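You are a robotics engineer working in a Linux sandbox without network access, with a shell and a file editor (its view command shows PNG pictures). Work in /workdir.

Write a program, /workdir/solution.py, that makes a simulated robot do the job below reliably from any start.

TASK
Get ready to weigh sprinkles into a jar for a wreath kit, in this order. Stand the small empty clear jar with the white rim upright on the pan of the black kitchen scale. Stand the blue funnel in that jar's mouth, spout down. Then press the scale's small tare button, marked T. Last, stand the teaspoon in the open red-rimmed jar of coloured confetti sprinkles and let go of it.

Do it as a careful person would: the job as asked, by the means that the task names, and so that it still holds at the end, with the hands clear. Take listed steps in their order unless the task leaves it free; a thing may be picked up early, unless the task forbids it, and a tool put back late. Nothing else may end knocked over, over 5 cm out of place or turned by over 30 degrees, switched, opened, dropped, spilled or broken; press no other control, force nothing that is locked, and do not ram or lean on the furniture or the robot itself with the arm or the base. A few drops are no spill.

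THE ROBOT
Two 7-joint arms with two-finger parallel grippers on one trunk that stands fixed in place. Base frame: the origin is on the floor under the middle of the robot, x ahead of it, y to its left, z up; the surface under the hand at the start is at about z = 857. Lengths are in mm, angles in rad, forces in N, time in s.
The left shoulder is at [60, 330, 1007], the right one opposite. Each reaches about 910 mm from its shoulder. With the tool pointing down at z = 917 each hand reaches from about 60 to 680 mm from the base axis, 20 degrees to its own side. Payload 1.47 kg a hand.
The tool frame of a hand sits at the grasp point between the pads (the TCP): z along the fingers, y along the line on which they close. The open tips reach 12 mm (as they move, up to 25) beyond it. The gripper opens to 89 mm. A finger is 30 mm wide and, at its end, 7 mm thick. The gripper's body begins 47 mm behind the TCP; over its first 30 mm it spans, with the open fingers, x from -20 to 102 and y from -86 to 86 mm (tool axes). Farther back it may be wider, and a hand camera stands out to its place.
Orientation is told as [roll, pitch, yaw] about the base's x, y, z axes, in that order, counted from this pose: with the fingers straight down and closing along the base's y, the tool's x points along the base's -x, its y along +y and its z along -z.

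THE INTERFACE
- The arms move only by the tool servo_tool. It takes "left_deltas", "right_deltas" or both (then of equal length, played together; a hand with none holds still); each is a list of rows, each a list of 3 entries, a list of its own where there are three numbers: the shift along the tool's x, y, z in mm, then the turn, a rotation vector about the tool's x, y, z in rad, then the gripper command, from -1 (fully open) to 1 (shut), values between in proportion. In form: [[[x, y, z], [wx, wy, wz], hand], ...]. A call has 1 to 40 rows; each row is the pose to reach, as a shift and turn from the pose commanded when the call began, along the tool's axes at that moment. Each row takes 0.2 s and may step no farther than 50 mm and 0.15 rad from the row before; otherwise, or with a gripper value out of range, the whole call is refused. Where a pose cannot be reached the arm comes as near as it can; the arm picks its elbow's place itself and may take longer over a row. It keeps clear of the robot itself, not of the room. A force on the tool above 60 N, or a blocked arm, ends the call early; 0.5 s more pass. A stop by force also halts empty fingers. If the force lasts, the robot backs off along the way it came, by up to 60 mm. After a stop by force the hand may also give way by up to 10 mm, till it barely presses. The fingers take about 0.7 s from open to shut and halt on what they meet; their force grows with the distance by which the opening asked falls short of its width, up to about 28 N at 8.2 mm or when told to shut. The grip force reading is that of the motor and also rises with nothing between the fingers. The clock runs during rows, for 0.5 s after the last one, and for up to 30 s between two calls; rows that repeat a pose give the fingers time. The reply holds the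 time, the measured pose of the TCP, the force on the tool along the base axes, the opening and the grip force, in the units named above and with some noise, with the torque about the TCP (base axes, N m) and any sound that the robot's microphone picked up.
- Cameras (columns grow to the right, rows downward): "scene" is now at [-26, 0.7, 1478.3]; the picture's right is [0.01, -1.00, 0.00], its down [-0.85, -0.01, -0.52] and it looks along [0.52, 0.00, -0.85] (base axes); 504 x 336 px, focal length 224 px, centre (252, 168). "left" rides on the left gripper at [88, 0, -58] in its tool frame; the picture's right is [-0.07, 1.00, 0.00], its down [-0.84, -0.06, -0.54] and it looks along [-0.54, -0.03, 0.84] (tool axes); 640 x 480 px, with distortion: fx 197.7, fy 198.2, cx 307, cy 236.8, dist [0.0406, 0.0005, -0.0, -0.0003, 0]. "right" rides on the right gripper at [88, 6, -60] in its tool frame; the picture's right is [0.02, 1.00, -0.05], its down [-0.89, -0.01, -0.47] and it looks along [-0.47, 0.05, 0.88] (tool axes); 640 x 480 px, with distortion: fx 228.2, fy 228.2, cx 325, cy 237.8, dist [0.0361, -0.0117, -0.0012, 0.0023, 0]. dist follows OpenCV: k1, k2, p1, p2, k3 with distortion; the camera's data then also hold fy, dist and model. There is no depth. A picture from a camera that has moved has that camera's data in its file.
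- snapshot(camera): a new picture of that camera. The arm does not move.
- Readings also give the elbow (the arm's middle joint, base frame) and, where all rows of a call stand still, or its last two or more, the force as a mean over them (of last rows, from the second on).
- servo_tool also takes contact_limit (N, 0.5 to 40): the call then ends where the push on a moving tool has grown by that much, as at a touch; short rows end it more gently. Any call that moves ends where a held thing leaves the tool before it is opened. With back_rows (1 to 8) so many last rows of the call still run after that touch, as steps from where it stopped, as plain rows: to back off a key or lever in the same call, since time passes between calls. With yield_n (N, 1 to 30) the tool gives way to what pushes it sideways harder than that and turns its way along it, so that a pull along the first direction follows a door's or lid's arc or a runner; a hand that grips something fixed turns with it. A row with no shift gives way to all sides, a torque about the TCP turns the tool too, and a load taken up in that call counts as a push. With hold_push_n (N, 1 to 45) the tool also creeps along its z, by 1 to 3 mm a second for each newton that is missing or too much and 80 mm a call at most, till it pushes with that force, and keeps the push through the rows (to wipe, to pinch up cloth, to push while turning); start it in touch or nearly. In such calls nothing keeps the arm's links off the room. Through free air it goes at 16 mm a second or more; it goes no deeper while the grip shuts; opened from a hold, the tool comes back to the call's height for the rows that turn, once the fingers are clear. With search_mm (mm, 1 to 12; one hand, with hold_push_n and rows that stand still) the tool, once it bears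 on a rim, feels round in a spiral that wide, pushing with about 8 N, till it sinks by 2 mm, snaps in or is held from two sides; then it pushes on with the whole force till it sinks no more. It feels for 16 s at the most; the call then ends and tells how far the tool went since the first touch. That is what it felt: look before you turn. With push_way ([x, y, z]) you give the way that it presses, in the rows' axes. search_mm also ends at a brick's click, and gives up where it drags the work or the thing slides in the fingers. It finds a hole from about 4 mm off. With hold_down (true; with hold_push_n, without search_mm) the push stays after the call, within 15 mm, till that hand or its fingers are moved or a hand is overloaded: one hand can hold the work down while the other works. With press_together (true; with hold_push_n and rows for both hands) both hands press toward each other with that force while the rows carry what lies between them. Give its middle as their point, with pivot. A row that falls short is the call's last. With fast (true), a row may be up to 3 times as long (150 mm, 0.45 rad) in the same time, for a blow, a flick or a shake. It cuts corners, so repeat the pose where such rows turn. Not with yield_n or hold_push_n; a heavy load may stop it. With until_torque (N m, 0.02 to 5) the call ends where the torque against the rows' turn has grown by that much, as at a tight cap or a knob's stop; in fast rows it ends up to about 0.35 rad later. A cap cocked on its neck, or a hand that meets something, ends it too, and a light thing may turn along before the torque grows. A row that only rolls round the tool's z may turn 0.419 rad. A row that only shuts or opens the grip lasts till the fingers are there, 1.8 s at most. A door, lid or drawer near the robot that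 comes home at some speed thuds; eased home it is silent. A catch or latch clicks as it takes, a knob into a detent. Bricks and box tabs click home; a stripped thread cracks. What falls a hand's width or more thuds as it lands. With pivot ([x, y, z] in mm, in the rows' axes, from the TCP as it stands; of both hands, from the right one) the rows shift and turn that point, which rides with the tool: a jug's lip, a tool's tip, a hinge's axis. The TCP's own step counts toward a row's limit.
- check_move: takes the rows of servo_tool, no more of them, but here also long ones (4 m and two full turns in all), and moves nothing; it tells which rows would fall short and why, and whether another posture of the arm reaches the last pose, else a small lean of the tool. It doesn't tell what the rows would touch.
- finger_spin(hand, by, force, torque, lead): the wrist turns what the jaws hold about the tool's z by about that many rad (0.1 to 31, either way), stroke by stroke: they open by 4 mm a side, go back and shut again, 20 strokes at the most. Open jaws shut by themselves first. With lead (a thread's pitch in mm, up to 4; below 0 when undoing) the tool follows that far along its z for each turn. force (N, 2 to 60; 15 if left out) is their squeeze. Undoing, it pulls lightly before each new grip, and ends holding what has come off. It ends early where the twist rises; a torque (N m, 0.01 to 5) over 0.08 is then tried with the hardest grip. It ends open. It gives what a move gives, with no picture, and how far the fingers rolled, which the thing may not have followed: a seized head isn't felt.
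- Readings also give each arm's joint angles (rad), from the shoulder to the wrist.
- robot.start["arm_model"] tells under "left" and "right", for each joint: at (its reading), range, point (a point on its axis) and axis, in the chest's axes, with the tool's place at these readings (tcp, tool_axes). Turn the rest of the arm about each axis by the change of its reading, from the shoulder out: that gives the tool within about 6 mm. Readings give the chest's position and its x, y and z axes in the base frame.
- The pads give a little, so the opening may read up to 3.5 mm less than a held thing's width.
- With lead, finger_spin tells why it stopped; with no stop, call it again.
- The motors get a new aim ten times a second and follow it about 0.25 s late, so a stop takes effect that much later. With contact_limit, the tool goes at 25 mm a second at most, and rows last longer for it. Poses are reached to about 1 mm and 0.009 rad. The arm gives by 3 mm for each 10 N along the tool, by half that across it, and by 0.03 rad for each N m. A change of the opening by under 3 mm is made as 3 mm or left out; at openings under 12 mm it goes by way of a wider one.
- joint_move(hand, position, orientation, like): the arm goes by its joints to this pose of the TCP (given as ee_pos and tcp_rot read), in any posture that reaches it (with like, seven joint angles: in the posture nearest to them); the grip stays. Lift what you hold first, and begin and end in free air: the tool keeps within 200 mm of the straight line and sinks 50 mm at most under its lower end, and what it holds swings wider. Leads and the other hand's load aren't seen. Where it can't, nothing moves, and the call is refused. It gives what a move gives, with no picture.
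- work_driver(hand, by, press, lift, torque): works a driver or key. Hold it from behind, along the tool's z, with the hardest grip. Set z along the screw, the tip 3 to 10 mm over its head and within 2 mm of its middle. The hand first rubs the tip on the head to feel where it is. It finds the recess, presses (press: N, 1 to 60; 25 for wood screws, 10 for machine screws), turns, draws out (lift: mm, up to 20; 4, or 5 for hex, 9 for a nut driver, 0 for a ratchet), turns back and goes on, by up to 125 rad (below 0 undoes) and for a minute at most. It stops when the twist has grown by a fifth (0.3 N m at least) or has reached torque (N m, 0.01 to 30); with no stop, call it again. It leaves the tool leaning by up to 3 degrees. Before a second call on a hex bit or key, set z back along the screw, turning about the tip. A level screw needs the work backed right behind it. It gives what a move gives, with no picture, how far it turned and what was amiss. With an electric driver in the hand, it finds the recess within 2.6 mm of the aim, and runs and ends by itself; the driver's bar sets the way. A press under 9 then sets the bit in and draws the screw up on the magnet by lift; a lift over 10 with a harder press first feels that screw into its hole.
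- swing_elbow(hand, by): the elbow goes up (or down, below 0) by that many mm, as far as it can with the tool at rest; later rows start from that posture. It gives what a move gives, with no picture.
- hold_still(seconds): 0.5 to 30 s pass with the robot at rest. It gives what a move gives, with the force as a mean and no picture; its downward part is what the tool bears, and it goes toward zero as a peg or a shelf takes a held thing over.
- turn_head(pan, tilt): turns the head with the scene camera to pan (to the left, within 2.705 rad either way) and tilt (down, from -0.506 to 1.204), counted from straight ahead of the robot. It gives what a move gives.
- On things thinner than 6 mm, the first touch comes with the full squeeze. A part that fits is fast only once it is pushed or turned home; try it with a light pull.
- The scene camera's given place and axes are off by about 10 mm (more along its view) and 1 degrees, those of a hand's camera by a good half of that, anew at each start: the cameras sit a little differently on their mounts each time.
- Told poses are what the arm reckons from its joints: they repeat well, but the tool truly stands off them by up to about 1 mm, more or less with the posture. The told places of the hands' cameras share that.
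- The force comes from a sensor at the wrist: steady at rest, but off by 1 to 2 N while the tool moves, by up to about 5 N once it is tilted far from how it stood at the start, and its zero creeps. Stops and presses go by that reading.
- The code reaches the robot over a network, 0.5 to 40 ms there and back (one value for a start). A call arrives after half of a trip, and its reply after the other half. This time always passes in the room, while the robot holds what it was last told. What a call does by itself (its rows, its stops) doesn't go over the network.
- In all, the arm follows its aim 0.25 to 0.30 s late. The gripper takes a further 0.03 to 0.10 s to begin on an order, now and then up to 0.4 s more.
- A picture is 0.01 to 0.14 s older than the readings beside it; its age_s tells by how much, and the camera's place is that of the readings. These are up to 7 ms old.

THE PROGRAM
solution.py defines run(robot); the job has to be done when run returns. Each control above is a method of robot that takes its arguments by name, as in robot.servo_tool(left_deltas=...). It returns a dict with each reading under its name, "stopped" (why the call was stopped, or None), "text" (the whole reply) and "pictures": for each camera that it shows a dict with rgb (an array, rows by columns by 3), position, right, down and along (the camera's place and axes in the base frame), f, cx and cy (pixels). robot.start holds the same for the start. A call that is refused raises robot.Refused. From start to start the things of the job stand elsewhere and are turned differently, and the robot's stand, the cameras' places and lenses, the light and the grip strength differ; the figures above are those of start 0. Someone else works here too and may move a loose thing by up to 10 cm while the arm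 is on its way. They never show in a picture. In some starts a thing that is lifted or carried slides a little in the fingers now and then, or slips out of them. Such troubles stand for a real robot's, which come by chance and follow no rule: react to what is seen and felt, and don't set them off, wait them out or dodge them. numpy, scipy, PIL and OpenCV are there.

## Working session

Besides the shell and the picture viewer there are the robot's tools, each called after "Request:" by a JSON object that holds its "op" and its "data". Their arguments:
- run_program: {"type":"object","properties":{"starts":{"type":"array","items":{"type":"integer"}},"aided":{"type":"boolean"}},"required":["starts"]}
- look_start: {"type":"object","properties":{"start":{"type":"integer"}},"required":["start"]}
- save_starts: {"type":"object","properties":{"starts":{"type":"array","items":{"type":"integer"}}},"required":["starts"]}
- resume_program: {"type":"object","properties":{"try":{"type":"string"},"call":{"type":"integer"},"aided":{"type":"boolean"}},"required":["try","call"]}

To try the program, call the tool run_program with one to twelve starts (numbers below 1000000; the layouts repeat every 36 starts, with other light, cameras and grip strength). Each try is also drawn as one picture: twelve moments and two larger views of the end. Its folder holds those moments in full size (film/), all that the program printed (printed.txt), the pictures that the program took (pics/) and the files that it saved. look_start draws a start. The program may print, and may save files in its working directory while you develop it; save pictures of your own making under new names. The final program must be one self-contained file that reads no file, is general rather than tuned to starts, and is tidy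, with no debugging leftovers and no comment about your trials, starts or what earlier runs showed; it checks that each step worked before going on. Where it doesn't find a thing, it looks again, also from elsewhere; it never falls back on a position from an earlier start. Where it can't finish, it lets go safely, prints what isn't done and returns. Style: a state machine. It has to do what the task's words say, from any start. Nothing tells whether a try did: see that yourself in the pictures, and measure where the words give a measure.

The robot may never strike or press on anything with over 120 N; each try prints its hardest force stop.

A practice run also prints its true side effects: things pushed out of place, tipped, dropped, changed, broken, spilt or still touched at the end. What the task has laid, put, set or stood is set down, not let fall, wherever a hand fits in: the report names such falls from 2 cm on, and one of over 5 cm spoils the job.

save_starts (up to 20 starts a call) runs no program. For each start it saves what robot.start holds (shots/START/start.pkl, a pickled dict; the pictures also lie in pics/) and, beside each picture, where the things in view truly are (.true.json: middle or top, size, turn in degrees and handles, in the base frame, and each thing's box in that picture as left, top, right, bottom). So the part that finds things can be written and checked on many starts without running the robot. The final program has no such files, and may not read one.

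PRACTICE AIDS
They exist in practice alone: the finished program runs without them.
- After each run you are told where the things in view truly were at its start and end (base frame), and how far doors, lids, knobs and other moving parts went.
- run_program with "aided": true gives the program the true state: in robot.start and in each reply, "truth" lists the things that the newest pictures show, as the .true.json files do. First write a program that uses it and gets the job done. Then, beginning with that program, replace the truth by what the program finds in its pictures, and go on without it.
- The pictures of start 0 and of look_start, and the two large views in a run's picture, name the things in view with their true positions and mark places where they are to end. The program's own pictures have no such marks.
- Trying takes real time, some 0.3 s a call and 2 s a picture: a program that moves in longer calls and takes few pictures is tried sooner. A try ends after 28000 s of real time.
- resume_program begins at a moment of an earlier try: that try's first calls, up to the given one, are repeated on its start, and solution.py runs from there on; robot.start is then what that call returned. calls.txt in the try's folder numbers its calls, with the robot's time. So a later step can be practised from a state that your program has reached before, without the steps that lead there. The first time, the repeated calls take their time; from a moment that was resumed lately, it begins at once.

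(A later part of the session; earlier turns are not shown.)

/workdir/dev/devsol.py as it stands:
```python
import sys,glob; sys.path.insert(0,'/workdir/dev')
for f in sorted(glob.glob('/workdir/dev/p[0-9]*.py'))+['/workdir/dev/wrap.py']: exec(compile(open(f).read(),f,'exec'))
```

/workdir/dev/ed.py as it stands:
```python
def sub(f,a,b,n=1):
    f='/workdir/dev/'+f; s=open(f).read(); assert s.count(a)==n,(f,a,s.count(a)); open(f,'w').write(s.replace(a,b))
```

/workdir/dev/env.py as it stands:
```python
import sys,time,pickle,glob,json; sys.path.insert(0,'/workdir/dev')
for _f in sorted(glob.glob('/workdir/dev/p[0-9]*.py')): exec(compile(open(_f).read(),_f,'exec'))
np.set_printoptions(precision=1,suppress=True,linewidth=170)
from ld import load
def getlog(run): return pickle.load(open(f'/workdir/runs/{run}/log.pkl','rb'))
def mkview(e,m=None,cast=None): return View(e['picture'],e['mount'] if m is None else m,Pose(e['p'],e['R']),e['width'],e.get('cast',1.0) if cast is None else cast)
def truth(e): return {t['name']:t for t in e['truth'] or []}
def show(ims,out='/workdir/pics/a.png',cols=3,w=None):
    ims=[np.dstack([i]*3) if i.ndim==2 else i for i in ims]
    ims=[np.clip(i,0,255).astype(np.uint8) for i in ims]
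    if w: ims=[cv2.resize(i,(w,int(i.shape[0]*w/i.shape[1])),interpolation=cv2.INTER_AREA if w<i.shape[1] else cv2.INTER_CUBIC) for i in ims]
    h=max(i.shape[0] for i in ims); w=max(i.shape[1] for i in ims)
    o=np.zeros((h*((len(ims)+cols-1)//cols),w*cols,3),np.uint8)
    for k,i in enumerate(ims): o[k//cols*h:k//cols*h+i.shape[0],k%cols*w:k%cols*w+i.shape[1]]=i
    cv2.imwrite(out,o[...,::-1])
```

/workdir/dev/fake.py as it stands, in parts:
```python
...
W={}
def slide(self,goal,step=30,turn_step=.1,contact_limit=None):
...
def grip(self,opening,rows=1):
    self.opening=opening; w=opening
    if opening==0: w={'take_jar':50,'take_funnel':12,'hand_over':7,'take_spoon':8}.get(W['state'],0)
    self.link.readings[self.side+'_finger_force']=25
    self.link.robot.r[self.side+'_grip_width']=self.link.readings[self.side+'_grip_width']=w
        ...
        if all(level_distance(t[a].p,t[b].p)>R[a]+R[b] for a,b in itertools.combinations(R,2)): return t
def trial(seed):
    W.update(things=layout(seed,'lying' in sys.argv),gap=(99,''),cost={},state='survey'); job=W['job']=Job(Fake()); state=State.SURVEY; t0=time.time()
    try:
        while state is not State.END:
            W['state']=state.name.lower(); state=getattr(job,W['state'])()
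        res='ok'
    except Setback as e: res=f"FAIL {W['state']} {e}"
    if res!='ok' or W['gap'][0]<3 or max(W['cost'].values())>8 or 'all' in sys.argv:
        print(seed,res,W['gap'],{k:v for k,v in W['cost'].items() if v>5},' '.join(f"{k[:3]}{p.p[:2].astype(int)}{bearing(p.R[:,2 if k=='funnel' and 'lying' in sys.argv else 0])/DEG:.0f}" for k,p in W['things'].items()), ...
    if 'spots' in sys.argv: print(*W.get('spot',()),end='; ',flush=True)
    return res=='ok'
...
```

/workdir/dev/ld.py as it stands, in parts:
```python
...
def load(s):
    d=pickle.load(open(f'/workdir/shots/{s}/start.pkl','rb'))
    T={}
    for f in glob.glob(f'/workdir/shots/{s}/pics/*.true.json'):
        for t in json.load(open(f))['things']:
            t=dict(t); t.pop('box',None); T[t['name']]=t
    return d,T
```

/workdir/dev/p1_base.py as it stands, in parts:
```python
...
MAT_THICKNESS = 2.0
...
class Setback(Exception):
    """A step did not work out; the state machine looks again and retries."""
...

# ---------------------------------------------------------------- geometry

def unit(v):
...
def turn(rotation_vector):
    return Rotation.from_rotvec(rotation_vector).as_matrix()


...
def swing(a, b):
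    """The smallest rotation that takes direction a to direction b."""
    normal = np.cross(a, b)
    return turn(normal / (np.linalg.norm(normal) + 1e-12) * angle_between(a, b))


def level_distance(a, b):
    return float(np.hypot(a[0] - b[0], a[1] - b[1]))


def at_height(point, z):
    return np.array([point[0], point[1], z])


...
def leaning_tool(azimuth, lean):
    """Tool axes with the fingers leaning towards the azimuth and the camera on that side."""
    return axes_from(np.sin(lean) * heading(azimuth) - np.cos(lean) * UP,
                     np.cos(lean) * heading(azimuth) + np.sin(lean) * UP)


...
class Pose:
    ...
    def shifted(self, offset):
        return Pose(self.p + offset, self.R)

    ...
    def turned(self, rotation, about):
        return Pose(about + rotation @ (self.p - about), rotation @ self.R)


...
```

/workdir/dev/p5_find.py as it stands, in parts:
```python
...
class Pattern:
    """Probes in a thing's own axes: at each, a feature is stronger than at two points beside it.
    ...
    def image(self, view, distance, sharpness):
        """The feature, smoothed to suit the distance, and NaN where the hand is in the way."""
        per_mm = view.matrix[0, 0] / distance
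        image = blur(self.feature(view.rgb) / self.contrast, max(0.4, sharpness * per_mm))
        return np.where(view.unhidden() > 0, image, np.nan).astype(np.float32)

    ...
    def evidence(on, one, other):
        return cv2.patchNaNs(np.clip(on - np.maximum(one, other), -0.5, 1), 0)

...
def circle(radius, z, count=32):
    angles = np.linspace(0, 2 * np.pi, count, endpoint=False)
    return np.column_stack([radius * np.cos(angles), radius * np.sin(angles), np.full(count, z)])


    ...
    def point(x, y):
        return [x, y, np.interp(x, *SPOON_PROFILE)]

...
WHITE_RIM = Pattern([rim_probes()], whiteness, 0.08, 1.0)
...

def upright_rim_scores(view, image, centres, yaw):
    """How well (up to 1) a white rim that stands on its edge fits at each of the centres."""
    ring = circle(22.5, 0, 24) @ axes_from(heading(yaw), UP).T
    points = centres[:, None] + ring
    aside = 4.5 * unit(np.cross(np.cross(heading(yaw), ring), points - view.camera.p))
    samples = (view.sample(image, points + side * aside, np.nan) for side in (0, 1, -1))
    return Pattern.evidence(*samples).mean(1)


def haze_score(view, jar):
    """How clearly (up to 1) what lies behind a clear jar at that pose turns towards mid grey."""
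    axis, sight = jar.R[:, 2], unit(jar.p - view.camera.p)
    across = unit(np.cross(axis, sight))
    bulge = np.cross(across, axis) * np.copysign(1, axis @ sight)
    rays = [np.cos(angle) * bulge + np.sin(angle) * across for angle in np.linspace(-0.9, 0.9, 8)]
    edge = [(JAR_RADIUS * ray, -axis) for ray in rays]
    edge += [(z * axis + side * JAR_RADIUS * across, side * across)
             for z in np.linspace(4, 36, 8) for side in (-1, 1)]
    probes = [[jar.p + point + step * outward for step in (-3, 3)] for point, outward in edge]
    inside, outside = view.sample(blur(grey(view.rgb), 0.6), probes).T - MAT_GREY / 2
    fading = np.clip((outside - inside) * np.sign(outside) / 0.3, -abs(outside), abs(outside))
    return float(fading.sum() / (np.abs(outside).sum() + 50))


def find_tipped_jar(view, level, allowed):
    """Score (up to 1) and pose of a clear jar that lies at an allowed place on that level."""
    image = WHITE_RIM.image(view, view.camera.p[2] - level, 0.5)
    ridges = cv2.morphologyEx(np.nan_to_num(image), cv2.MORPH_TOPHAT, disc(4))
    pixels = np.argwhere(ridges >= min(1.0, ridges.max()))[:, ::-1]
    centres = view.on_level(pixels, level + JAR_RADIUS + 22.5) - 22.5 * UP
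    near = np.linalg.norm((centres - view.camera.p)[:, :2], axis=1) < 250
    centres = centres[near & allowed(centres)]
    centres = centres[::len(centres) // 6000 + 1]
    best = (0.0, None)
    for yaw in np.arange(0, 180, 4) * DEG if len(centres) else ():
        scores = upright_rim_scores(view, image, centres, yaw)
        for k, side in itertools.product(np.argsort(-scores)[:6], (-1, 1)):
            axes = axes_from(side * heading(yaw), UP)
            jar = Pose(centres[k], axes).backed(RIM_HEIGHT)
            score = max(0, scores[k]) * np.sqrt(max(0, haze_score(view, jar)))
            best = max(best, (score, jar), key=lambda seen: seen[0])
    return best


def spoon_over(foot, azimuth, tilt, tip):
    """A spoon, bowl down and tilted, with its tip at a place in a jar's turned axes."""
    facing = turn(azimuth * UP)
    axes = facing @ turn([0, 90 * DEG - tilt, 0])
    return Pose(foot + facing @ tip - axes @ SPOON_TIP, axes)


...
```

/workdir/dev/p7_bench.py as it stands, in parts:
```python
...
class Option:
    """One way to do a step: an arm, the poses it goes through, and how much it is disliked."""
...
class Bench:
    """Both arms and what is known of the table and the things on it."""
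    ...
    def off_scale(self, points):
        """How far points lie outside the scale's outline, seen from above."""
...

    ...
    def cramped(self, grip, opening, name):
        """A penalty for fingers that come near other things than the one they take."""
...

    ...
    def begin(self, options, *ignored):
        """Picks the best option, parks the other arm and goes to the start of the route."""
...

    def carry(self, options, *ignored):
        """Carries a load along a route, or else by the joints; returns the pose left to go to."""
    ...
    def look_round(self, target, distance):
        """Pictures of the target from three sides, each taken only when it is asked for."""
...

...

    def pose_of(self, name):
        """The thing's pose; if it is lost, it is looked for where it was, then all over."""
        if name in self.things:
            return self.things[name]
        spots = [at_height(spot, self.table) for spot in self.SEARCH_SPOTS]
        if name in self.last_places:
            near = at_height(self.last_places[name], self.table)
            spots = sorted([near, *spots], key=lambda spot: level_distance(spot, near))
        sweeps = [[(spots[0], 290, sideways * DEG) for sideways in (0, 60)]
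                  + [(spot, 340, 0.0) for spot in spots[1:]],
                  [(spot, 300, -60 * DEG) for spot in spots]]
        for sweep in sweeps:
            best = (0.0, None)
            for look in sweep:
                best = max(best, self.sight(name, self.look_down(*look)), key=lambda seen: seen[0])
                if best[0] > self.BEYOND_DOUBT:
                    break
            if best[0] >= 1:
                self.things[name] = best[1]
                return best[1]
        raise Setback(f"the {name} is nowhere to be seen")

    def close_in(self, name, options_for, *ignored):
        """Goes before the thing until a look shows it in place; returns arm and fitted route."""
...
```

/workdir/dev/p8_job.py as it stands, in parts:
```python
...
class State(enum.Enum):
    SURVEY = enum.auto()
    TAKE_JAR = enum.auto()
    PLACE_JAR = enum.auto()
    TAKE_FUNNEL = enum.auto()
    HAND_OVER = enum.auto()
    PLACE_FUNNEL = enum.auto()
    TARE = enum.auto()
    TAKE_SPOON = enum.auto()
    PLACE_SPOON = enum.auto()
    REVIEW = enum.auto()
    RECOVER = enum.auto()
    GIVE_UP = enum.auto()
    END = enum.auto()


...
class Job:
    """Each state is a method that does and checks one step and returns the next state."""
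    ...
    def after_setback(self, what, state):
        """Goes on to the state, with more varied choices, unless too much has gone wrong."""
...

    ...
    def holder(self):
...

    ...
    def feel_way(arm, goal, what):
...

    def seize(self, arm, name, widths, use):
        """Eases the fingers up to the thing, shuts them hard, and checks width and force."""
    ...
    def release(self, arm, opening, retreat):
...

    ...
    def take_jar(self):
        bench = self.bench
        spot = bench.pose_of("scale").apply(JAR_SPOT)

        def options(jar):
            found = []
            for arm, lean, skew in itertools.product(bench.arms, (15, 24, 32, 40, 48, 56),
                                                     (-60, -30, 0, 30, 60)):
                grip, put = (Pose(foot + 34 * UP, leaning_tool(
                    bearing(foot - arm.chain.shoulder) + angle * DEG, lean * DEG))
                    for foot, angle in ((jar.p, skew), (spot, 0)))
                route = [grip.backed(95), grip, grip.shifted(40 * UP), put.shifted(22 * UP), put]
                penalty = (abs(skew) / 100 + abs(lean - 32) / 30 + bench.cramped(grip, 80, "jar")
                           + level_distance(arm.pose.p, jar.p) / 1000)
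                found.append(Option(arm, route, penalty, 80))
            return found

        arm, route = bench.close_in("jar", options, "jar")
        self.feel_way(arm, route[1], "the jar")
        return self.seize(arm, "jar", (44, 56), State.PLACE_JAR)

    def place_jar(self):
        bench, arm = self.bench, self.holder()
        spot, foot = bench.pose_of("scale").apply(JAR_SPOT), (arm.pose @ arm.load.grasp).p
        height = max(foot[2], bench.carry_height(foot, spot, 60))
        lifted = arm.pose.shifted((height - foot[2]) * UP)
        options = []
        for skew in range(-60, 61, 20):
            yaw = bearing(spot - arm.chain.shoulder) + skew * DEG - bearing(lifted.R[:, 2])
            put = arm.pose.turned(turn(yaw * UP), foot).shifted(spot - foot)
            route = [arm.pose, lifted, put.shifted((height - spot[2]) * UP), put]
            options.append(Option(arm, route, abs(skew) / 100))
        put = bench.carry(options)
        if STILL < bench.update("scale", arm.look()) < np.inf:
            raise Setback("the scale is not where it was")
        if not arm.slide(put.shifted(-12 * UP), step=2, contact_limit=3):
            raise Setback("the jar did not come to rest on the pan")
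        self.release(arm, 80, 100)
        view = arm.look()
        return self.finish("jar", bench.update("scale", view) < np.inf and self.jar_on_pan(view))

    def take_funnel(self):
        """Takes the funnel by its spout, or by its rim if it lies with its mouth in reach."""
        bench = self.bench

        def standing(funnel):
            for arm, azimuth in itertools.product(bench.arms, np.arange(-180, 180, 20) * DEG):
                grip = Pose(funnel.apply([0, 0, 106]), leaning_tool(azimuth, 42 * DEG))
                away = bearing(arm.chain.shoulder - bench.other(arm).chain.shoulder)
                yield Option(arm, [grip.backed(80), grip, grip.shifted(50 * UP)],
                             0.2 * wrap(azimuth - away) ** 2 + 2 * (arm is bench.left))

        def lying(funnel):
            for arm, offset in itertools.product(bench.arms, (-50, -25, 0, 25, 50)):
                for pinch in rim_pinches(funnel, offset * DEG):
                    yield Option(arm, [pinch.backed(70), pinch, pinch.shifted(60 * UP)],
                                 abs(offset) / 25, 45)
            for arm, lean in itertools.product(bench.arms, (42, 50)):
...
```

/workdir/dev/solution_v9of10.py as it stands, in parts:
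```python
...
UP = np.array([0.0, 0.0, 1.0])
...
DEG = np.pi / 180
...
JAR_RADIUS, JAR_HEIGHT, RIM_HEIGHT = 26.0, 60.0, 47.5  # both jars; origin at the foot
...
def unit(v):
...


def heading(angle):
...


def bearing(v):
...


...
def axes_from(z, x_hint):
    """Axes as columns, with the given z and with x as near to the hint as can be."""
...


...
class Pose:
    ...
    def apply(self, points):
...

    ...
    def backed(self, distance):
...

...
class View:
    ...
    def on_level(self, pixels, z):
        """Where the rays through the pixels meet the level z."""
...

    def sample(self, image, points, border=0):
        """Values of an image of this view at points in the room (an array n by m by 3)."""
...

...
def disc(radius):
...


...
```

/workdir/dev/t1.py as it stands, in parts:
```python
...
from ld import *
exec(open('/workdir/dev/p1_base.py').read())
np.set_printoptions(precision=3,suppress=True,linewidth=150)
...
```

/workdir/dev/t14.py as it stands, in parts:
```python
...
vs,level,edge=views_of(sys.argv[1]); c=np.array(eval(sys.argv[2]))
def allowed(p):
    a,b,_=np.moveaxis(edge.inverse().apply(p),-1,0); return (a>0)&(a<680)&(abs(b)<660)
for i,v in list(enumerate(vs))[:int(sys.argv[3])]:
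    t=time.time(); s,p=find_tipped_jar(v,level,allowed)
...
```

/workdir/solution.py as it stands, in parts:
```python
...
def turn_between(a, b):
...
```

View /workdir/pics/a.png

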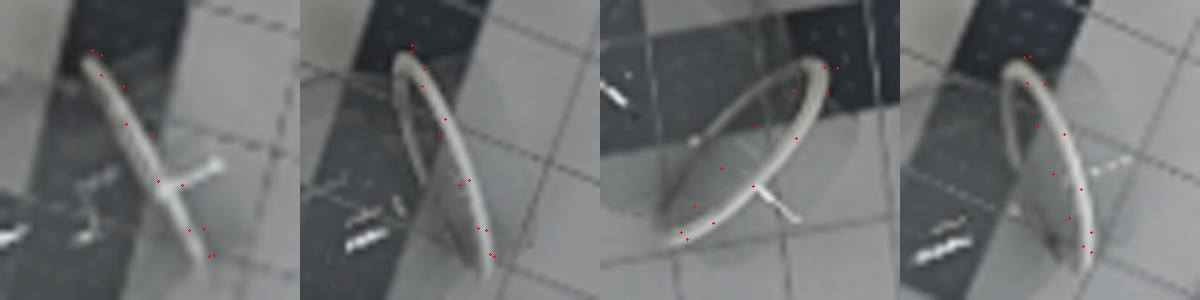

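```bash
cd /workdir/dev; cat > /tmp/e.py <<'EOF'
from ed import sub
s=open('p5_find.py').read()
a=s.index("def upright_rim_scores"); b=s.index("def haze_score")
s=s[:a]+'''def arch_scores(view, image, centres, yaw):
    """How well (up to 1) the lit upper half of a white rim on its edge fits at each centre."""
    ring = circle(22.5, 0, 30)
    arch = ring[ring[:, 0] > 0] @ axes_from(heading(yaw), UP).T
    points = centres[:, None] + arch
    aside = 4.5 * unit(np.cross(np.cross(heading(yaw), arch), points - view.camera.p))
    samples = (view.sample(image, points + side * aside, np.nan) for side in (0, 1, -1))
    return Pattern.evidence(*samples).mean(1)


'''+s[b:]
a=s.index("def find_tipped_jar"); b=s.index("def spoon_over")
s=s[:a]+'''def find_tipped_jar(views, near, allowed):
    """Score (up to 1) and pose of a clear jar that all views show lying near a point."""
    images = [WHITE_RIM.image(view, view.camera.p[2] - near[2], 0.5) / 1.5 for view in views]
    ridges = [cv2.morphologyEx(np.nan_to_num(image), cv2.MORPH_TOPHAT, disc(4)) for image in images]
    tops = np.vstack([view.on_level(np.argwhere(ridge > 1)[:, ::-1], near[2] + JAR_RADIUS + 22.5)
                      for view, ridge in zip(views, ridges)])
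    centres = tops[(np.linalg.norm(tops - near, axis=1) < 200) & allowed(tops)] - 22.5 * UP
    centres = centres[::len(centres) // 4000 + 1]
    best = (0.0, None)
    for yaw in np.arange(0, 180, 4) * DEG if len(centres) else ():
        scores = np.mean([arch_scores(*seen, centres, yaw) for seen in zip(views, images)], axis=0)
        for k, side in itertools.product(np.argsort(-scores)[:5], (-1, 1)):
            jar = Pose(centres[k], axes_from(side * heading(yaw), UP)).backed(RIM_HEIGHT)
            score = (2 * scores[k] + np.mean([haze_score(view, jar) for view in views])) / 3
            best = max(best, (score, jar), key=lambda found: found[0])
    return best


'''+s[b:]
open('p5_find.py','w').write(s)
s=open('t14.py').read()
s=s[:s.index('for i,v in list')]+'''for idx in eval(sys.argv[3]):
    V=[vs[i] for i in idx]; near=V[0].on_level([320,240],level)[0]
    t=time.time(); s,p=find_tipped_jar(V,near,allowed); m=p.apply([0,0,30])
    print(idx,f"{s:.2f} {(m-c)[:2].round()} yaw{bearing(p.R[:,2])/DEG:.0f} {time.time()-t:.0f}s")
'''
open('t14.py','w').write(s)
EOF
PYTHONPATH=. python /tmp/e.py; python t14.py 033_start64 "[701,43,888]" "[(14,15,16),(14,15),(15,16,22),(13,14,15),(0,1,3),(1,2,3),(6,7,9),(7,8,9),(6,7),(4,5,10),(12,6)]"
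```

```text
(14, 15, 16) 0.77 [ 1. -3.] yaw-44 9s
(14, 15) 0.80 [-0. -3.] yaw-44 6s
(15, 16, 22) 0.75 [ 1. -3.] yaw-44 9s
(13, 14, 15) 0.77 [ 1. -2.] yaw-44 8s
(0, 1, 3) 0.25 [-148.  -66.] yaw-180 9s
(1, 2, 3) 0.41 [-75. 113.] yaw44 8s
(6, 7, 9) 0.31 [-78. 115.] yaw56 9s
(7, 8, 9) 0.38 [-40. 119.] yaw-168 9s
(6, 7) 0.41 [-77. 114.] yaw84 6s
(4, 5, 10) 0.25 [-178.  -70.] yaw-168 8s
(12, 6) 0.58 [ 43. 105.] yaw92 6s
```

```bash
cd /workdir/dev; cat > /tmp/e.py <<'EOF'
from ed import sub
sub('p1_base.py','''# ---------------------------------------------------------------- geometry
''','''class Missing(Setback):
    """A thing was looked for all over the table and not found."""


# ---------------------------------------------------------------- geometry
''')
sub('p7_bench.py','''    def pose_of(self, name):
        """The thing's pose; if it is lost, it is looked for where it was, then all over."""
        if name in self.things:
            return self.things[name]
        spots = [at_height(spot, self.table) for spot in self.SEARCH_SPOTS]
        if name in self.last_places:
            near = at_height(self.last_places[name], self.table)
            spots = sorted([near, *spots], key=lambda spot: level_distance(spot, near))
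''','''    def search_spots(self, name):
        """Where to look for a lost thing: where it was, then all over the table."""
        spots = self.SEARCH_SPOTS
        if name in self.last_places:
            near = self.last_places[name]
            spots = sorted([near, *spots], key=lambda spot: level_distance(spot, near))
        return [at_height(spot, self.table) for spot in spots]

    def pose_of(self, name):
        """The thing's pose; if it is lost, it is looked for."""
        if name in self.things:
            return self.things[name]
        spots = self.search_spots(name)
''')
sub('p7_bench.py','''        raise Setback(f"the {name} is nowhere to be seen")
''','''        raise Missing(f"the {name} is nowhere to be seen")

    def tipped_jar(self):
        """Looks for the empty jar on its side, on the mat or on the scale; returns its pose."""
        grounds = ((self.table + MAT_THICKNESS, self.on_table),
                   (self.pose_of("scale").p[2], lambda points: self.off_scale(points) < 20))
        for spot in self.search_spots("jar"):
            views = list(self.look_round(spot, 290))
            score, pose = max((find_tipped_jar(views, at_height(spot, level), allowed)
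                               for level, allowed in grounds), key=lambda found: found[0])
            if score > 0.58:
                return pose
        raise Missing("the jar is not seen lying anywhere either")
''')
sub('p8_job.py','''    PLACE_JAR = enum.auto()
''','''    TAKE_TIPPED_JAR = enum.auto()
    RIGHT_JAR = enum.auto()
    PLACE_JAR = enum.auto()
''')
sub('p8_job.py','''        arm, route = bench.close_in("jar", options, "jar")
        self.feel_way(arm, route[1], "the jar")
        return self.seize(arm, "jar", (44, 56), State.PLACE_JAR)
''','''        try:
            arm, route = bench.close_in("jar", options, "jar")
        except Missing:
            return self.after_setback("TAKE_JAR: no standing jar is seen", State.TAKE_TIPPED_JAR)
        self.feel_way(arm, route[1], "the jar")
        return self.seize(arm, "jar", (44, 56), State.PLACE_JAR)

    def take_tipped_jar(self):
        """Takes a jar that has fallen over, if it can with the fingers leaning towards its foot."""
        bench = self.bench
        jar, options = bench.tipped_jar(), []
        for arm, end, lean in itertools.product(bench.arms, (-1, 1), (0, 30, 56)):
            axes = leaning_tool(bearing(end * jar.R[:, 2]), lean * DEG)
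            grip = Pose(jar.apply(26 * UP), axes).backed(6)
            penalty = 5 * ((end, lean) != (-1, 56)) + bench.cramped(grip, 76, "jar")
            options.append(Option(arm, [grip.shifted(70 * UP), grip], penalty, 76))
        option = bench.begin(options)
        self.feel_way(option.arm, option.route[1], "the jar")
        bench.things["jar"] = jar
        return self.seize(option.arm, "jar", (44, 56), State.RIGHT_JAR)

    def right_jar(self):
        """Stands the held jar on the mat, or else lays it down there for a better grip."""
        bench, arm = self.bench, self.holder()
        jar, options = arm.pose @ arm.load.grasp, []
        middle = jar.apply(JAR_RADIUS * UP)
        for aside, yaw, righting in itertools.product(
                (80, 160, 240), range(0, 360, 30), (swing(jar.R[:, 2], UP), np.eye(3))):
            spot = bench.edge.apply([310, aside, MAT_THICKNESS + JAR_RADIUS])
            rotation = turn(yaw * DEG * UP) @ righting
            put, axis = arm.pose.turned(rotation, middle).shifted(spot - middle), rotation @ jar.R[:, 2]
            penalty = 6 * abs(axis[0]) - 8 * axis[2] + bench.cramped(put, 110, "jar")
            options.append(Option(arm, [arm.pose, arm.pose.shifted(45 * UP), put.shifted(45 * UP),
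                                        put], penalty, 76))
        if not arm.slide(bench.carry(options).shifted(-12 * UP), step=2, contact_limit=3):
            raise Setback("the jar did not come to rest on the mat")
        self.release(arm, 76, 80)
        stands = bench.things["jar"].R[2, 2] > 0.7
        bench.lose("jar")
        if stands:
            return State.TAKE_JAR
        return self.after_setback("RIGHT_JAR: the jar needs a new grip", State.TAKE_TIPPED_JAR)
''')
sub('p8_job.py','''            put, axis = arm.pose.turned(rotation, middle).shifted(spot - middle), rotation @ jar.R[:, 2]
''','''            put = arm.pose.turned(rotation, middle).shifted(spot - middle)
            axis = rotation @ jar.R[:, 2]
''')
sub('fake.py',"{'take_jar':50,","{'take_jar':50,'take_tipped_jar':50,")
sub('fake.py','''def trial(seed):''','''if 'tipped' in sys.argv:
    _survey=Job.survey
    def sv(self):
        _survey(self); j=self.bench.things.pop('jar'); W['jar']=Pose(j.p+26*UP,axes_from(j.R[:,0],UP)).backed(30); return State.TAKE_TIPPED_JAR
    Job.survey=sv; Bench.tipped_jar=lambda s:W['jar']
    def lose(s,n):
        W['jar']=s.things.pop(n)
        if W['jar'].R[2,2]>0.7: s.things[n]=Pose(at_height(W['jar'].p,859),np.eye(3))
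        else: W['jar']=Pose(at_height(W['jar'].p,885),W['jar'].R)
    Bench.lose=lose; Job.take_funnel=lambda s:State.END
    def af(s,w,st):
        s.setbacks.append(w)
        if len(s.setbacks)>1: raise Setback('again')
        return st
    Job.after_setback=af
def trial(seed):''')
EOF
PYTHONPATH=. python /tmp/e.py; time python fake.py "range(0,100)" tipped | cut -c1-150
```

```text
23 FAIL right_jar the left hand fell short of its goal (None) (16, 'right_jar') {} sca[ 612 -116]46 jar[500 234]-53 fun[ 256 -402]-102 spo[312  31]126
38 FAIL take_jar the left hand fell short of its goal (None) (16, 'right_jar') {} sca[ 583 -188]-101 jar[641 351]14 fun[ 386 -291]158 spo[314 -77]26 s
48 FAIL right_jar the right hand fell short of its goal (None) (3, 'take_tipped_jar') {} sca[ 569 -124]-175 jar[657 234]-49 fun[ 335 -278]-82 spo[263 
62 FAIL right_jar again (22, 'right_jar') {'take_tipped_jar': 5.1} sca[ 525 -153]117 jar[717 116]-79 fun[ 310 -358]-138 spo[254  83]46 spr[445 155]38 
61 ok (5, 'take_jar') {'take_tipped_jar': 11.1} sca[612 -59]88 jar[522  74]-157 fun[ 253 -456]-168 spo[340  67]-38 spr[285 229]-133 1s
65 ok (2, 'take_tipped_jar') {} sca[ 521 -139]135 jar[531 355]-146 fun[ 272 -472]52 spo[226  -7]9 spr[456 238]135 1s
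69 FAIL right_jar the left hand fell short of its goal (None) (16, 'right_jar') {} sca[ 596 -137]-49 jar[668 160]-66 fun[ 326 -315]3 spo[350 176]-106 
72 ok (-36, 'right_jar') {} sca[593 -92]-173 jar[682  31]-13 fun[ 238 -184]-159 spo[236  54]176 spr[460 188]67 1s
89 FAIL right_jar again (21, 'right_jar') {'take_tipped_jar': 5.3} sca[595 -92]-97 jar[475 186]-36 fun[ 374 -225]107 spo[257  62]-19 spr[443 120]-29 1
94 of 100
real	1m0.067s
user	1m57.782s
sys	0m0.108s
```

```bash
cd /workdir/dev; cat > /tmp/e.py <<'EOF'
from ed import sub
sub('p8_job.py','''            penalty = 6 * abs(axis[0]) - 8 * axis[2] + bench.cramped(put, 110, "jar")
            options.append(Option(arm, [arm.pose, arm.pose.shifted(45 * UP), put.shifted(45 * UP),
                                        put], penalty, 76))
''','''            penalty = (4 * axis[0] - 10 * axis[2] + turn_between(arm.pose, put) ** 2 / 2
                       + bench.cramped(put, 110, "jar"))
            route = [arm.pose, arm.pose.shifted(50 * UP), put.shifted(50 * UP), put]
            options.append(Option(arm, route, penalty, 76))
''')
EOF
PYTHONPATH=. python /tmp/e.py; time python fake.py "range(0,200)" tipped | cut -c1-150; cp devsol.py ../solution.py
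```

```text
14 FAIL right_jar the left hand fell short of its goal (None) (16, 'right_jar') {} sca[ 631 -168]-107 jar[702 229]-163 fun[ 371 -203]168 spo[330 161]2
17 FAIL right_jar the left hand fell short of its goal (None) (16, 'right_jar') {} sca[ 633 -205]-159 jar[569  50]139 fun[ 302 -245]-95 spo[227 -30]-1
18 FAIL right_jar the left hand fell short of its goal (None) (21, 'right_jar') {'take_tipped_jar': 16.1} sca[ 570 -102]101 jar[492 367]-157 fun[ 347 
28 FAIL right_jar the left hand fell short of its goal (None) (22, 'right_jar') {} sca[ 563 -202]-173 jar[637 -32]54 fun[ 285 -401]-143 spo[240 156]17
31 FAIL right_jar the left hand fell short of its goal (None) (16, 'right_jar') {} sca[ 641 -222]-118 jar[597 244]14 fun[ 225 -419]-8 spo[280 100]-6 s
37 FAIL right_jar the left hand fell short of its goal (None) (16, 'right_jar') {} sca[ 613 -112]25 jar[659  93]162 fun[ 416 -464]66 spo[245 200]-108 
38 FAIL right_jar again (27, 'right_jar') {} sca[ 583 -188]-101 jar[641 351]14 fun[ 386 -291]158 spo[314 -77]26 spr[403 321]144 1s
61 ok (5, 'take_jar') {'take_tipped_jar': 11.1} sca[612 -59]88 jar[522  74]-157 fun[ 253 -456]-168 spo[340  67]-38 spr[285 229]-133 1s
62 FAIL right_jar again (21, 'right_jar') {'take_tipped_jar': 5.4} sca[ 525 -153]117 jar[717 116]-79 fun[ 310 -358]-138 spo[254  83]46 spr[445 155]38 
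65 FAIL right_jar the right hand fell short of its goal (None) (2, 'take_tipped_jar') {} sca[ 521 -139]135 jar[531 355]-146 fun[ 272 -472]52 spo[226  
67 FAIL right_jar the left hand fell short of its goal (None) (16, 'right_jar') {} sca[ 573 -211]-175 jar[550 211]155 fun[ 278 -347]32 spo[393 -42]4 s
72 FAIL right_jar again (22, 'right_jar') {'take_tipped_jar': 5.3} sca[593 -92]-173 jar[682  31]-13 fun[ 238 -184]-159 spo[236  54]176 spr[460 188]67 
84 FAIL right_jar the right hand fell short of its goal (None) (3, 'take_tipped_jar') {} sca[617 -68]-90 jar[708  55]-95 fun[ 348 -376]102 spo[380 -45
88 FAIL right_jar again (19, 'right_jar') {} sca[ 543 -104]-112 jar[655 238]44 fun[ 250 -364]74 spo[236  13]-116 spr[372 100]-51 1s
89 FAIL right_jar the right hand fell short of its goal (None) (4, 'right_jar') {} sca[595 -92]-97 jar[475 186]-36 fun[ 374 -225]107 spo[257  62]-19 s
91 FAIL right_jar again (22, 'right_jar') {'take_tipped_jar': 5.2} sca[ 527 -132]-170 jar[739 136]-70 fun[ 337 -170]-127 spo[259  29]170 spr[371 126]-
102 FAIL right_jar again (27, 'right_jar') {} sca[ 537 -126]-63 jar[550 247]167 fun[ 397 -264]-2 spo[269 -87]124 spr[414 259]-27 1s
124 FAIL right_jar again (19, 'right_jar') {} sca[624 -89]-11 jar[671 235]-22 fun[ 251 -254]159 spo[289   0]57 spr[467 123]-102 1s
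137 FAIL right_jar the left hand fell short of its goal (None) (14, 'take_tipped_jar') {} sca[ 635 -184]154 jar[638 156]171 fun[ 331 -351]24 spo[315 1
148 FAIL right_jar again (25, 'right_jar') {} sca[ 604 -133]-94 jar[651 122]-20 fun[ 391 -402]-139 spo[344 108]-0 spr[468 152]142 1s
165 FAIL right_jar the left hand fell short of its goal (None) (7, 'right_jar') {} sca[ 579 -128]-82 jar[724 320]43 fun[238 -96]-1 spo[402 116]-0 spr[
170 FAIL right_jar the right hand fell short of its goal (None) (6, 'take_tipped_jar') {} sca[599 -93]157 jar[721  83]-73 fun[ 268 -298]101 spo[272 13
177 FAIL right_jar the right hand fell short of its goal (None) (3, 'take_tipped_jar') {} sca[ 579 -181]-169 jar[655  -3]-107 fun[ 373 -346]-92 spo[32
180 ok (5, 'take_jar') {'take_tipped_jar': 8.5} sca[ 595 -111]-161 jar[526  34]-170 fun[ 275 -105]-51 spo[262 102]117 spr[322 388]-59 1s
193 FAIL right_jar the right hand fell short of its goal (None) (16, 'right_jar') {} sca[ 585 -188]-107 jar[505 -12]-163 fun[ 314 -296]-149 spo[368 21
177 of 200
real	1m57.896s
user	3m53.290s
sys	0m0.082s
```

Request:
{"op": "resume_program", "data": {"try": "033_start64", "call": 67, "aided": true}}

```text
start 64: the program ran to its end; ended at 739 s after 366 calls; force stops 0; side effects: none; picture: runs/034_start64/film.png
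truly, at the start (base frame, mm): empty kit jar middle [624.0, 154.0, 892.0], turned -176.0 degrees; kitchen scale pan top [613.0, -173.0, 880.0], turned -178.0 degrees; funnel middle [340.0, -305.0, 922.0], turned 66.0 degrees; kitchen scale tare button middle [554.0, -71.0, 881.0], slid to -0.0 (shut 0.0, open 2.0); teaspoon middle [435.0, -112.0, 867.0], turned 117.0 degrees; confetti sprinkles jar middle [355.0, 397.0, 890.0], turned 179.0 degrees; kitchen scale middle [612.0, -155.0, 871.0], turned -178.0 degrees
truly, at the end (base frame, mm): empty kit jar middle [624.0, -184.0, 910.0], turned 152.0 degrees; kitchen scale pan top [613.0, -173.0, 880.0], turned -178.0 degrees; funnel middle [612.0, -184.0, 946.0], turned 178.0 degrees; kitchen scale tare button middle [554.0, -71.0, 881.0], slid to -0.0 (shut 0.0, open 2.0); teaspoon middle [366.0, 422.0, 930.0], turned -124.0 degrees; confetti sprinkles jar middle [354.0, 397.0, 890.0], turned 179.0 degrees; right mouse button middle [647.0, 571.0, 886.0], slid to -0.0 (shut 0.0, open 1.0); left mouse button middle [652.0, 543.0, 886.0], slid to -0.0 (shut 0.0, open 1.0); computer mouse middle [678.0, 561.0, 880.0], turned -81.0 degrees; red hat mesh square middle [684.0, -406.0, 887.0], its own corners [[549.0, -374.0, 923.0], [557.0, -454.0, 938.0], [819.0, -433.0, 941.0], [810.0, -347.0, 924.0]], 54% lying open
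truly, parts that move: kitchen scale tare button slides from 0 (shut) to 2 (open) mm: -0 at the start, -0 to 1.4 on the way, -0 at the end; scroll wheel turns from 0 (shut) to 360 (open) degrees: 0 at the start, 0 to 0 on the way, 0 at the end; right mouse button slides from 0 (shut) to 1 (open) mm: -0 at the start, -0 to -0 on the way, -0 at the end; left mouse button slides from 0 (shut) to 1 (open) mm: -0 at the start, -0 to -0 on the way, -0 at the end; wire clip jaw turns from 0 (shut) to 30 (open) degrees: -0 at the start, -0 to -0 on the way, -0 at the end; wire clip jaw turns from 0 (shut) to 30 (open) degrees: -0 at the start, -0 to -0 on the way, -0 at the end; wire clip jaw turns from 0 (shut) to 30 (open) degrees: -0 at the start, -0 to -0 on the way, -0 at the end; wire clip jaw turns from 0 (shut) to 30 (open) degrees: -0 at the start, -0 to -0 on the way, -0 at the end
TAKE_JAR: no standing jar is seen
RIGHT_JAR: the jar needs a new grip
PLACE_SPOON: the spoon slipped from the left hand
```

```bash
cd /workdir; sed -n '/TAKE_TIPPED/,/TAKE_FUNNEL/p' runs/034_start64/log.txt | cut -c1-150 | head -50
```

```text
TAKE_TIPPED_JAR t246.8 call104
   plan r az54 lean25 cam54 pen0.4 q[ 0.9 -0.4  0.   2.3  0.   0.8 -0. ]
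   look#25 r [ 322.4   35.9 1059.8] w88.9 f0.0 Fz-0.1 
   plan r az114 lean10 cam114 pen0.0 q[ 1.  -0.  -0.   1.8  0.2  1.3 -1.1]
   look#26 r [ 330.    80.2 1060.1] w88.9 f0.0 Fz0.1 
   plan r az-6 lean10 cam-6 pen0.0 q[ 0.9 -0.   0.   1.8 -0.2  1.3  1.1]
   look#27 r [ 362.3   58.  1060.1] w88.9 f0.0 Fz0.0 
   plan l az2 lean25 cam2 pen0.2 q[-0.4 -1.3  0.2  2.7  0.3  1.3 -0.3]
   look#28 l [ 310.4  339.1 1059. ] w88.9 f0.0 Fz0.2 
   plan l az62 lean10 cam62 pen0.0 q[-0.2 -0.7  0.2  2.4 -0.   1.4  1. ]
   look#29 l [ 350.1  360.3 1059.9] w88.9 f0.1 Fz-0.1 
   plan l az-58 lean10 cam-58 pen0.0 q[-0.  -0.7 -0.1  2.4  0.1  1.4 -1.1]
   look#30 l [ 352.1  321.3 1060. ] w88.9 f0.1 Fz-0.3 
   plan l az-5 lean25 cam-5 pen0.3 q[ 0.1 -0.2 -0.   2.2  0.   0.8  0. ]
   look#31 l [ 569.3  282.8 1059.4] w88.9 f0.0 Fz0.0 
   plan l az55 lean10 cam55 pen0.0 q[ 0.2  0.2 -0.1  1.6 -0.1  1.3  1.1]
   look#32 l [ 612.4  299.  1060.7] w88.9 f0.1 Fz0.1 
   plan l az-65 lean10 cam-65 pen0.0 q[ 0.1  0.2  0.   1.6  0.2  1.3 -1.1]
   look#33 l [ 608.9  258.9 1059. ] w88.9 f0.2 Fz0.1 
   plan l az-31 lean25 cam-31 pen0.3 q[ 0.5  0.2 -0.   1.7  0.   0.8  0. ]
   look#34 l [ 594.2   16.3 1059.4] w88.9 f0.1 Fz0.4 
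   plan l az29 lean25 cam29 pen0.4 q[ 0.8  0.4 -0.1  1.3 -0.4  1.3  1.3]
   look#35 l [ 593.2  -14.3 1058.8] w88.9 f0.2 Fz0.3 
   plan l az-91 lean25 cam-91 pen0.4 q[ 0.3  0.4  0.1  1.3  0.4  1.3 -1.3]
   look#36 l [ 620.7   30.  1059.1] w88.9 f0.0 Fz0.0 
   plan l az-44 lean30 cam-44 pen5.0 q[ 0.3  0.5  0.1  1.6  0.2  0.6 -0.6]
RIGHT_JAR t382.8 call172
   plan l az-165 lean30 cam-164 pen-1.7 q[ 0.3  0.6  0.2  1.7  0.3  0.4 -0.6]
   stop call175 t396.1 [558.3, 190.4, 892.6] stopped in row 28 (left hand): the force on the tool changed by as much as 
TAKE_TIPPED_JAR t401.4 call177
   plan l az-14 lean25 cam-14 pen0.0 q[ 0.1 -0.2  0.1  2.2  0.   0.8 -0. ]
   look#37 l [ 550.7  204.2 1059.2] w88.9 f0.0 Fz0.1 
   plan l az46 lean10 cam46 pen0.0 q[ 0.4  0.2 -0.1  1.6 -0.1  1.3  1.1]
   look#38 l [ 595.6  212.7 1059.2] w88.9 f0.1 Fz-0.1 
   plan l az-74 lean10 cam-74 pen0.0 q[ 0.2  0.2  0.   1.6  0.2  1.3 -1.1]
   look#39 l [ 585.8  175.1 1059.9] w88.9 f0.1 Fz0.0 
   plan r az20 lean56 cam20 pen0.0 q[ 1.   0.5 -0.1  1.7 -1.4  0.4  1.8]
RIGHT_JAR t448.1 call201
   plan r az110 lean34 cam-70 pen-7.8 q[ 1.   0.6 -0.2  1.7 -1.7  0.3  2. ]
   stop call204 t460.9 [556.8, 186.1, 896.2] stopped in row 26 (right hand): the force on the tool changed by as much as
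TAKE_JAR t466.1 call206
   plan r az46 lean25 cam46 pen0.0 q[ 0.8  0.4  0.   1.4 -0.   0.9  0. ]
   look#40 r [ 533.9  167.8 1059.4] w88.9 f0.0 Fz0.2 
   plan r az15 lean32 cam15 pen0.0 q[ 0.7  0.3  0.1  1.9 -0.1  0.4  0. ]
   look#41 r [521.5 143.7 976.1] w80.1 f0.1 Fz0.2 
     update moved 0.9 score 1.06 jar@[555.8 179.6 891.7] err[-1.2 -1.4 -0.3] tilt0
PLACE_JAR t486.6 call219
   plan r az15 lean32 cam14 pen0.0 q[ 0.8  0.6  0.   1.7 -0.   0.3  0. ]
   look#42 r [ 621.4 -183.8  940. ] w50.4 f28.3 Fz-0.3 jar@[ 620.5 -183.3  935.8] err[-1.5 -0.3 -0.2] tilt1 inhand[-1.5 -0.6  3.8]
     update moved 0.0 score 1.06 scale@[ 611.7 -155.3  870.7] err[-0.3 -0.3 -0.3] tilt0
```

```bash
cd /workdir && ls dev && cat dev/build.sh && wc -l dev/p[0-9]*.py && grep -n "def right_jar" -A75 dev/p*.py | head -150
```

```text
__pycache__
build.sh
cal003.pkl
crops.py
devsol.py
disp.py
ds.py
ed.py
ends.py
env.py
fake.py
ld.py
mont.py
p0_head.py
p1_base.py
p2_arm.py
p3_view.py
p4_calib.py
p5_find.py
p6_funnel.py
p7_bench.py
p8_job.py
pick.py
rec.py
solution_v9of10.py
sum.sh
t1.py
t10.py
t11.py
t12.py
t13.py
t14.py
t15.py
t16.py
t2.py
t3.py
t4.py
t5.py
t6.py
t7.py
t8.py
t9.py
tags.py
wrap.py
x.py
x1.py
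x2.py
x3.py
xsol.py
cd /workdir; cat dev/p[0-9]*.py > solution.py; awk 'length>100{print FILENAME":"FNR": "length}' solution.py
python - <<'PY'
import ast,re,collections
s=open('/workdir/solution.py').read(); t=ast.parse(s)
c=collections.Counter(re.findall(r'[A-Za-z_]\w*',s))
names={n.name for n in ast.walk(t) if isinstance(n,(ast.FunctionDef,ast.ClassDef))}|{n.id for n in ast.walk(t) if isinstance(n,ast.Name)}|{n.arg for n in ast.walk(t) if isinstance(n,ast.arg)}
import builtins
print('used once:',sorted(n for n in names if c[n]==1 and not hasattr(builtins,n))); print(len(s.splitlines()),'lines')
PY
    2 dev/p0_head.py
  197 dev/p1_base.py
  169 dev/p2_arm.py
  101 dev/p3_view.py
  109 dev/p4_calib.py
  238 dev/p5_find.py
  123 dev/p6_funnel.py
  323 dev/p7_bench.py
  559 dev/p8_job.py
 1821 total
dev/p8_job.py:273:    def right_jar(self):
dev/p8_job.py-274-        """Stands the held jar on the mat, or else lays it down there for a better grip."""
dev/p8_job.py-275-        bench, arm = self.bench, self.holder()
dev/p8_job.py-276-        jar, options = arm.pose @ arm.load.grasp, []
dev/p8_job.py-277-        middle = jar.apply(JAR_RADIUS * UP)
dev/p8_job.py-278-        for aside, yaw, righting in itertools.product(
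dev/p8_job.py-279-                (80, 160, 240), range(0, 360, 30), (swing(jar.R[:, 2], UP), np.eye(3))):
dev/p8_job.py-280-            spot = bench.edge.apply([310, aside, MAT_THICKNESS + JAR_RADIUS])
dev/p8_job.py-281-            rotation = turn(yaw * DEG * UP) @ righting
dev/p8_job.py-282-            put = arm.pose.turned(rotation, middle).shifted(spot - middle)
dev/p8_job.py-283-            axis = rotation @ jar.R[:, 2]
dev/p8_job.py-284-            penalty = (4 * axis[0] - 10 * axis[2] + turn_between(arm.pose, put) ** 2 / 2
dev/p8_job.py-285-                       + bench.cramped(put, 110, "jar"))
dev/p8_job.py-286-            route = [arm.pose, arm.pose.shifted(50 * UP), put.shifted(50 * UP), put]
dev/p8_job.py-287-            options.append(Option(arm, route, penalty, 76))
dev/p8_job.py-288-        if not arm.slide(bench.carry(options).shifted(-12 * UP), step=2, contact_limit=3):
dev/p8_job.py-289-            raise Setback("the jar did not come to rest on the mat")
dev/p8_job.py-290-        self.release(arm, 76, 80)
dev/p8_job.py-291-        stands = bench.things["jar"].R[2, 2] > 0.7
dev/p8_job.py-292-        bench.lose("jar")
dev/p8_job.py-293-        if stands:
dev/p8_job.py-294-            return State.TAKE_JAR
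dev/p8_job.py-295-        return self.after_setback("RIGHT_JAR: the jar needs a new grip", State.TAKE_TIPPED_JAR)
dev/p8_job.py-296-
dev/p8_job.py-297-    def place_jar(self):
dev/p8_job.py-298-        bench, arm = self.bench, self.holder()
dev/p8_job.py-299-        spot, foot = bench.pose_of("scale").apply(JAR_SPOT), (arm.pose @ arm.load.grasp).p
dev/p8_job.py-300-        height = max(foot[2], bench.carry_height(foot, spot, 60))
dev/p8_job.py-301-        lifted = arm.pose.shifted((height - foot[2]) * UP)
dev/p8_job.py-302-        options = []
dev/p8_job.py-303-        for skew in range(-60, 61, 20):
dev/p8_job.py-304-            yaw = bearing(spot - arm.chain.shoulder) + skew * DEG - bearing(lifted.R[:, 2])
dev/p8_job.py-305-            put = arm.pose.turned(turn(yaw * UP), foot).shifted(spot - foot)
dev/p8_job.py-306-            route = [arm.pose, lifted, put.shifted((height - spot[2]) * UP), put]
dev/p8_job.py-307-            options.append(Option(arm, route, abs(skew) / 100))
dev/p8_job.py-308-        put = bench.carry(options)
dev/p8_job.py-309-        if STILL < bench.update("scale", arm.look()) < np.inf:
dev/p8_job.py-310-            raise Setback("the scale is not where it was")
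dev/p8_job.py-311-        if not arm.slide(put.shifted(-12 * UP), step=2, contact_limit=3):
dev/p8_job.py-312-            raise Setback("the jar did not come to rest on the pan")
dev/p8_job.py-313-        self.release(arm, 80, 100)
dev/p8_job.py-314-        view = arm.look()
dev/p8_job.py-315-        return self.finish("jar", bench.update("scale", view) < np.inf and self.jar_on_pan(view))
dev/p8_job.py-316-
dev/p8_job.py-317-    def take_funnel(self):
dev/p8_job.py-318-        """Takes the funnel by its spout, or by its rim if it lies with its mouth in reach."""
dev/p8_job.py-319-        bench = self.bench
dev/p8_job.py-320-
dev/p8_job.py-321-        def standing(funnel):
dev/p8_job.py-322-            for arm, azimuth in itertools.product(bench.arms, np.arange(-180, 180, 20) * DEG):
dev/p8_job.py-323-                grip = Pose(funnel.apply([0, 0, 106]), leaning_tool(azimuth, 42 * DEG))
dev/p8_job.py-324-                away = bearing(arm.chain.shoulder - bench.other(arm).chain.shoulder)
dev/p8_job.py-325-                yield Option(arm, [grip.backed(80), grip, grip.shifted(50 * UP)],
dev/p8_job.py-326-                             0.2 * wrap(azimuth - away) ** 2 + 2 * (arm is bench.left))
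dev/p8_job.py-327-
dev/p8_job.py-328-        def lying(funnel):
dev/p8_job.py-329-            for arm, offset in itertools.product(bench.arms, (-50, -25, 0, 25, 50)):
dev/p8_job.py-330-                for pinch in rim_pinches(funnel, offset * DEG):
dev/p8_job.py-331-                    yield Option(arm, [pinch.backed(70), pinch, pinch.shifted(60 * UP)],
dev/p8_job.py-332-                                 abs(offset) / 25, 45)
dev/p8_job.py-333-            for arm, lean in itertools.product(bench.arms, (42, 50)):
dev/p8_job.py-334-                axes = leaning_tool(bearing(-funnel.R[:, 2]), lean * DEG)
dev/p8_job.py-335-                grip = Pose(funnel.apply([0, 0, 90]), axes).backed(17)
dev/p8_job.py-336-                yield Option(arm, [grip.shifted(70 * UP), grip, grip.shifted(60 * UP)],
dev/p8_job.py-337-                             lean / 15 + bench.cramped(grip, 45, "funnel"), 45)
dev/p8_job.py-338-
dev/p8_job.py-339-        def options(funnel):
dev/p8_job.py-340-            return standing(funnel) if funnel.R[2, 2] > 0.7 else lying(funnel)
dev/p8_job.py-341-
dev/p8_job.py-342-        arm, (_, grip, _) = bench.close_in("funnel", options, "funnel")
dev/p8_job.py-343-        arm.opening = min(arm.opening, 55)
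dev/p8_job.py-344-        self.feel_way(arm, grip, "the funnel")
dev/p8_job.py-345-        if bench.things["funnel"].inverse().apply(grip.p)[2] > FUNNEL_NECK:
dev/p8_job.py-346-            return self.seize(arm, "funnel", (9, 24), State.HAND_OVER)
dev/p8_job.py-347-        return self.seize(arm, "funnel", (2.5, 16), State.PLACE_FUNNEL)
dev/p8_job.py-348-
```

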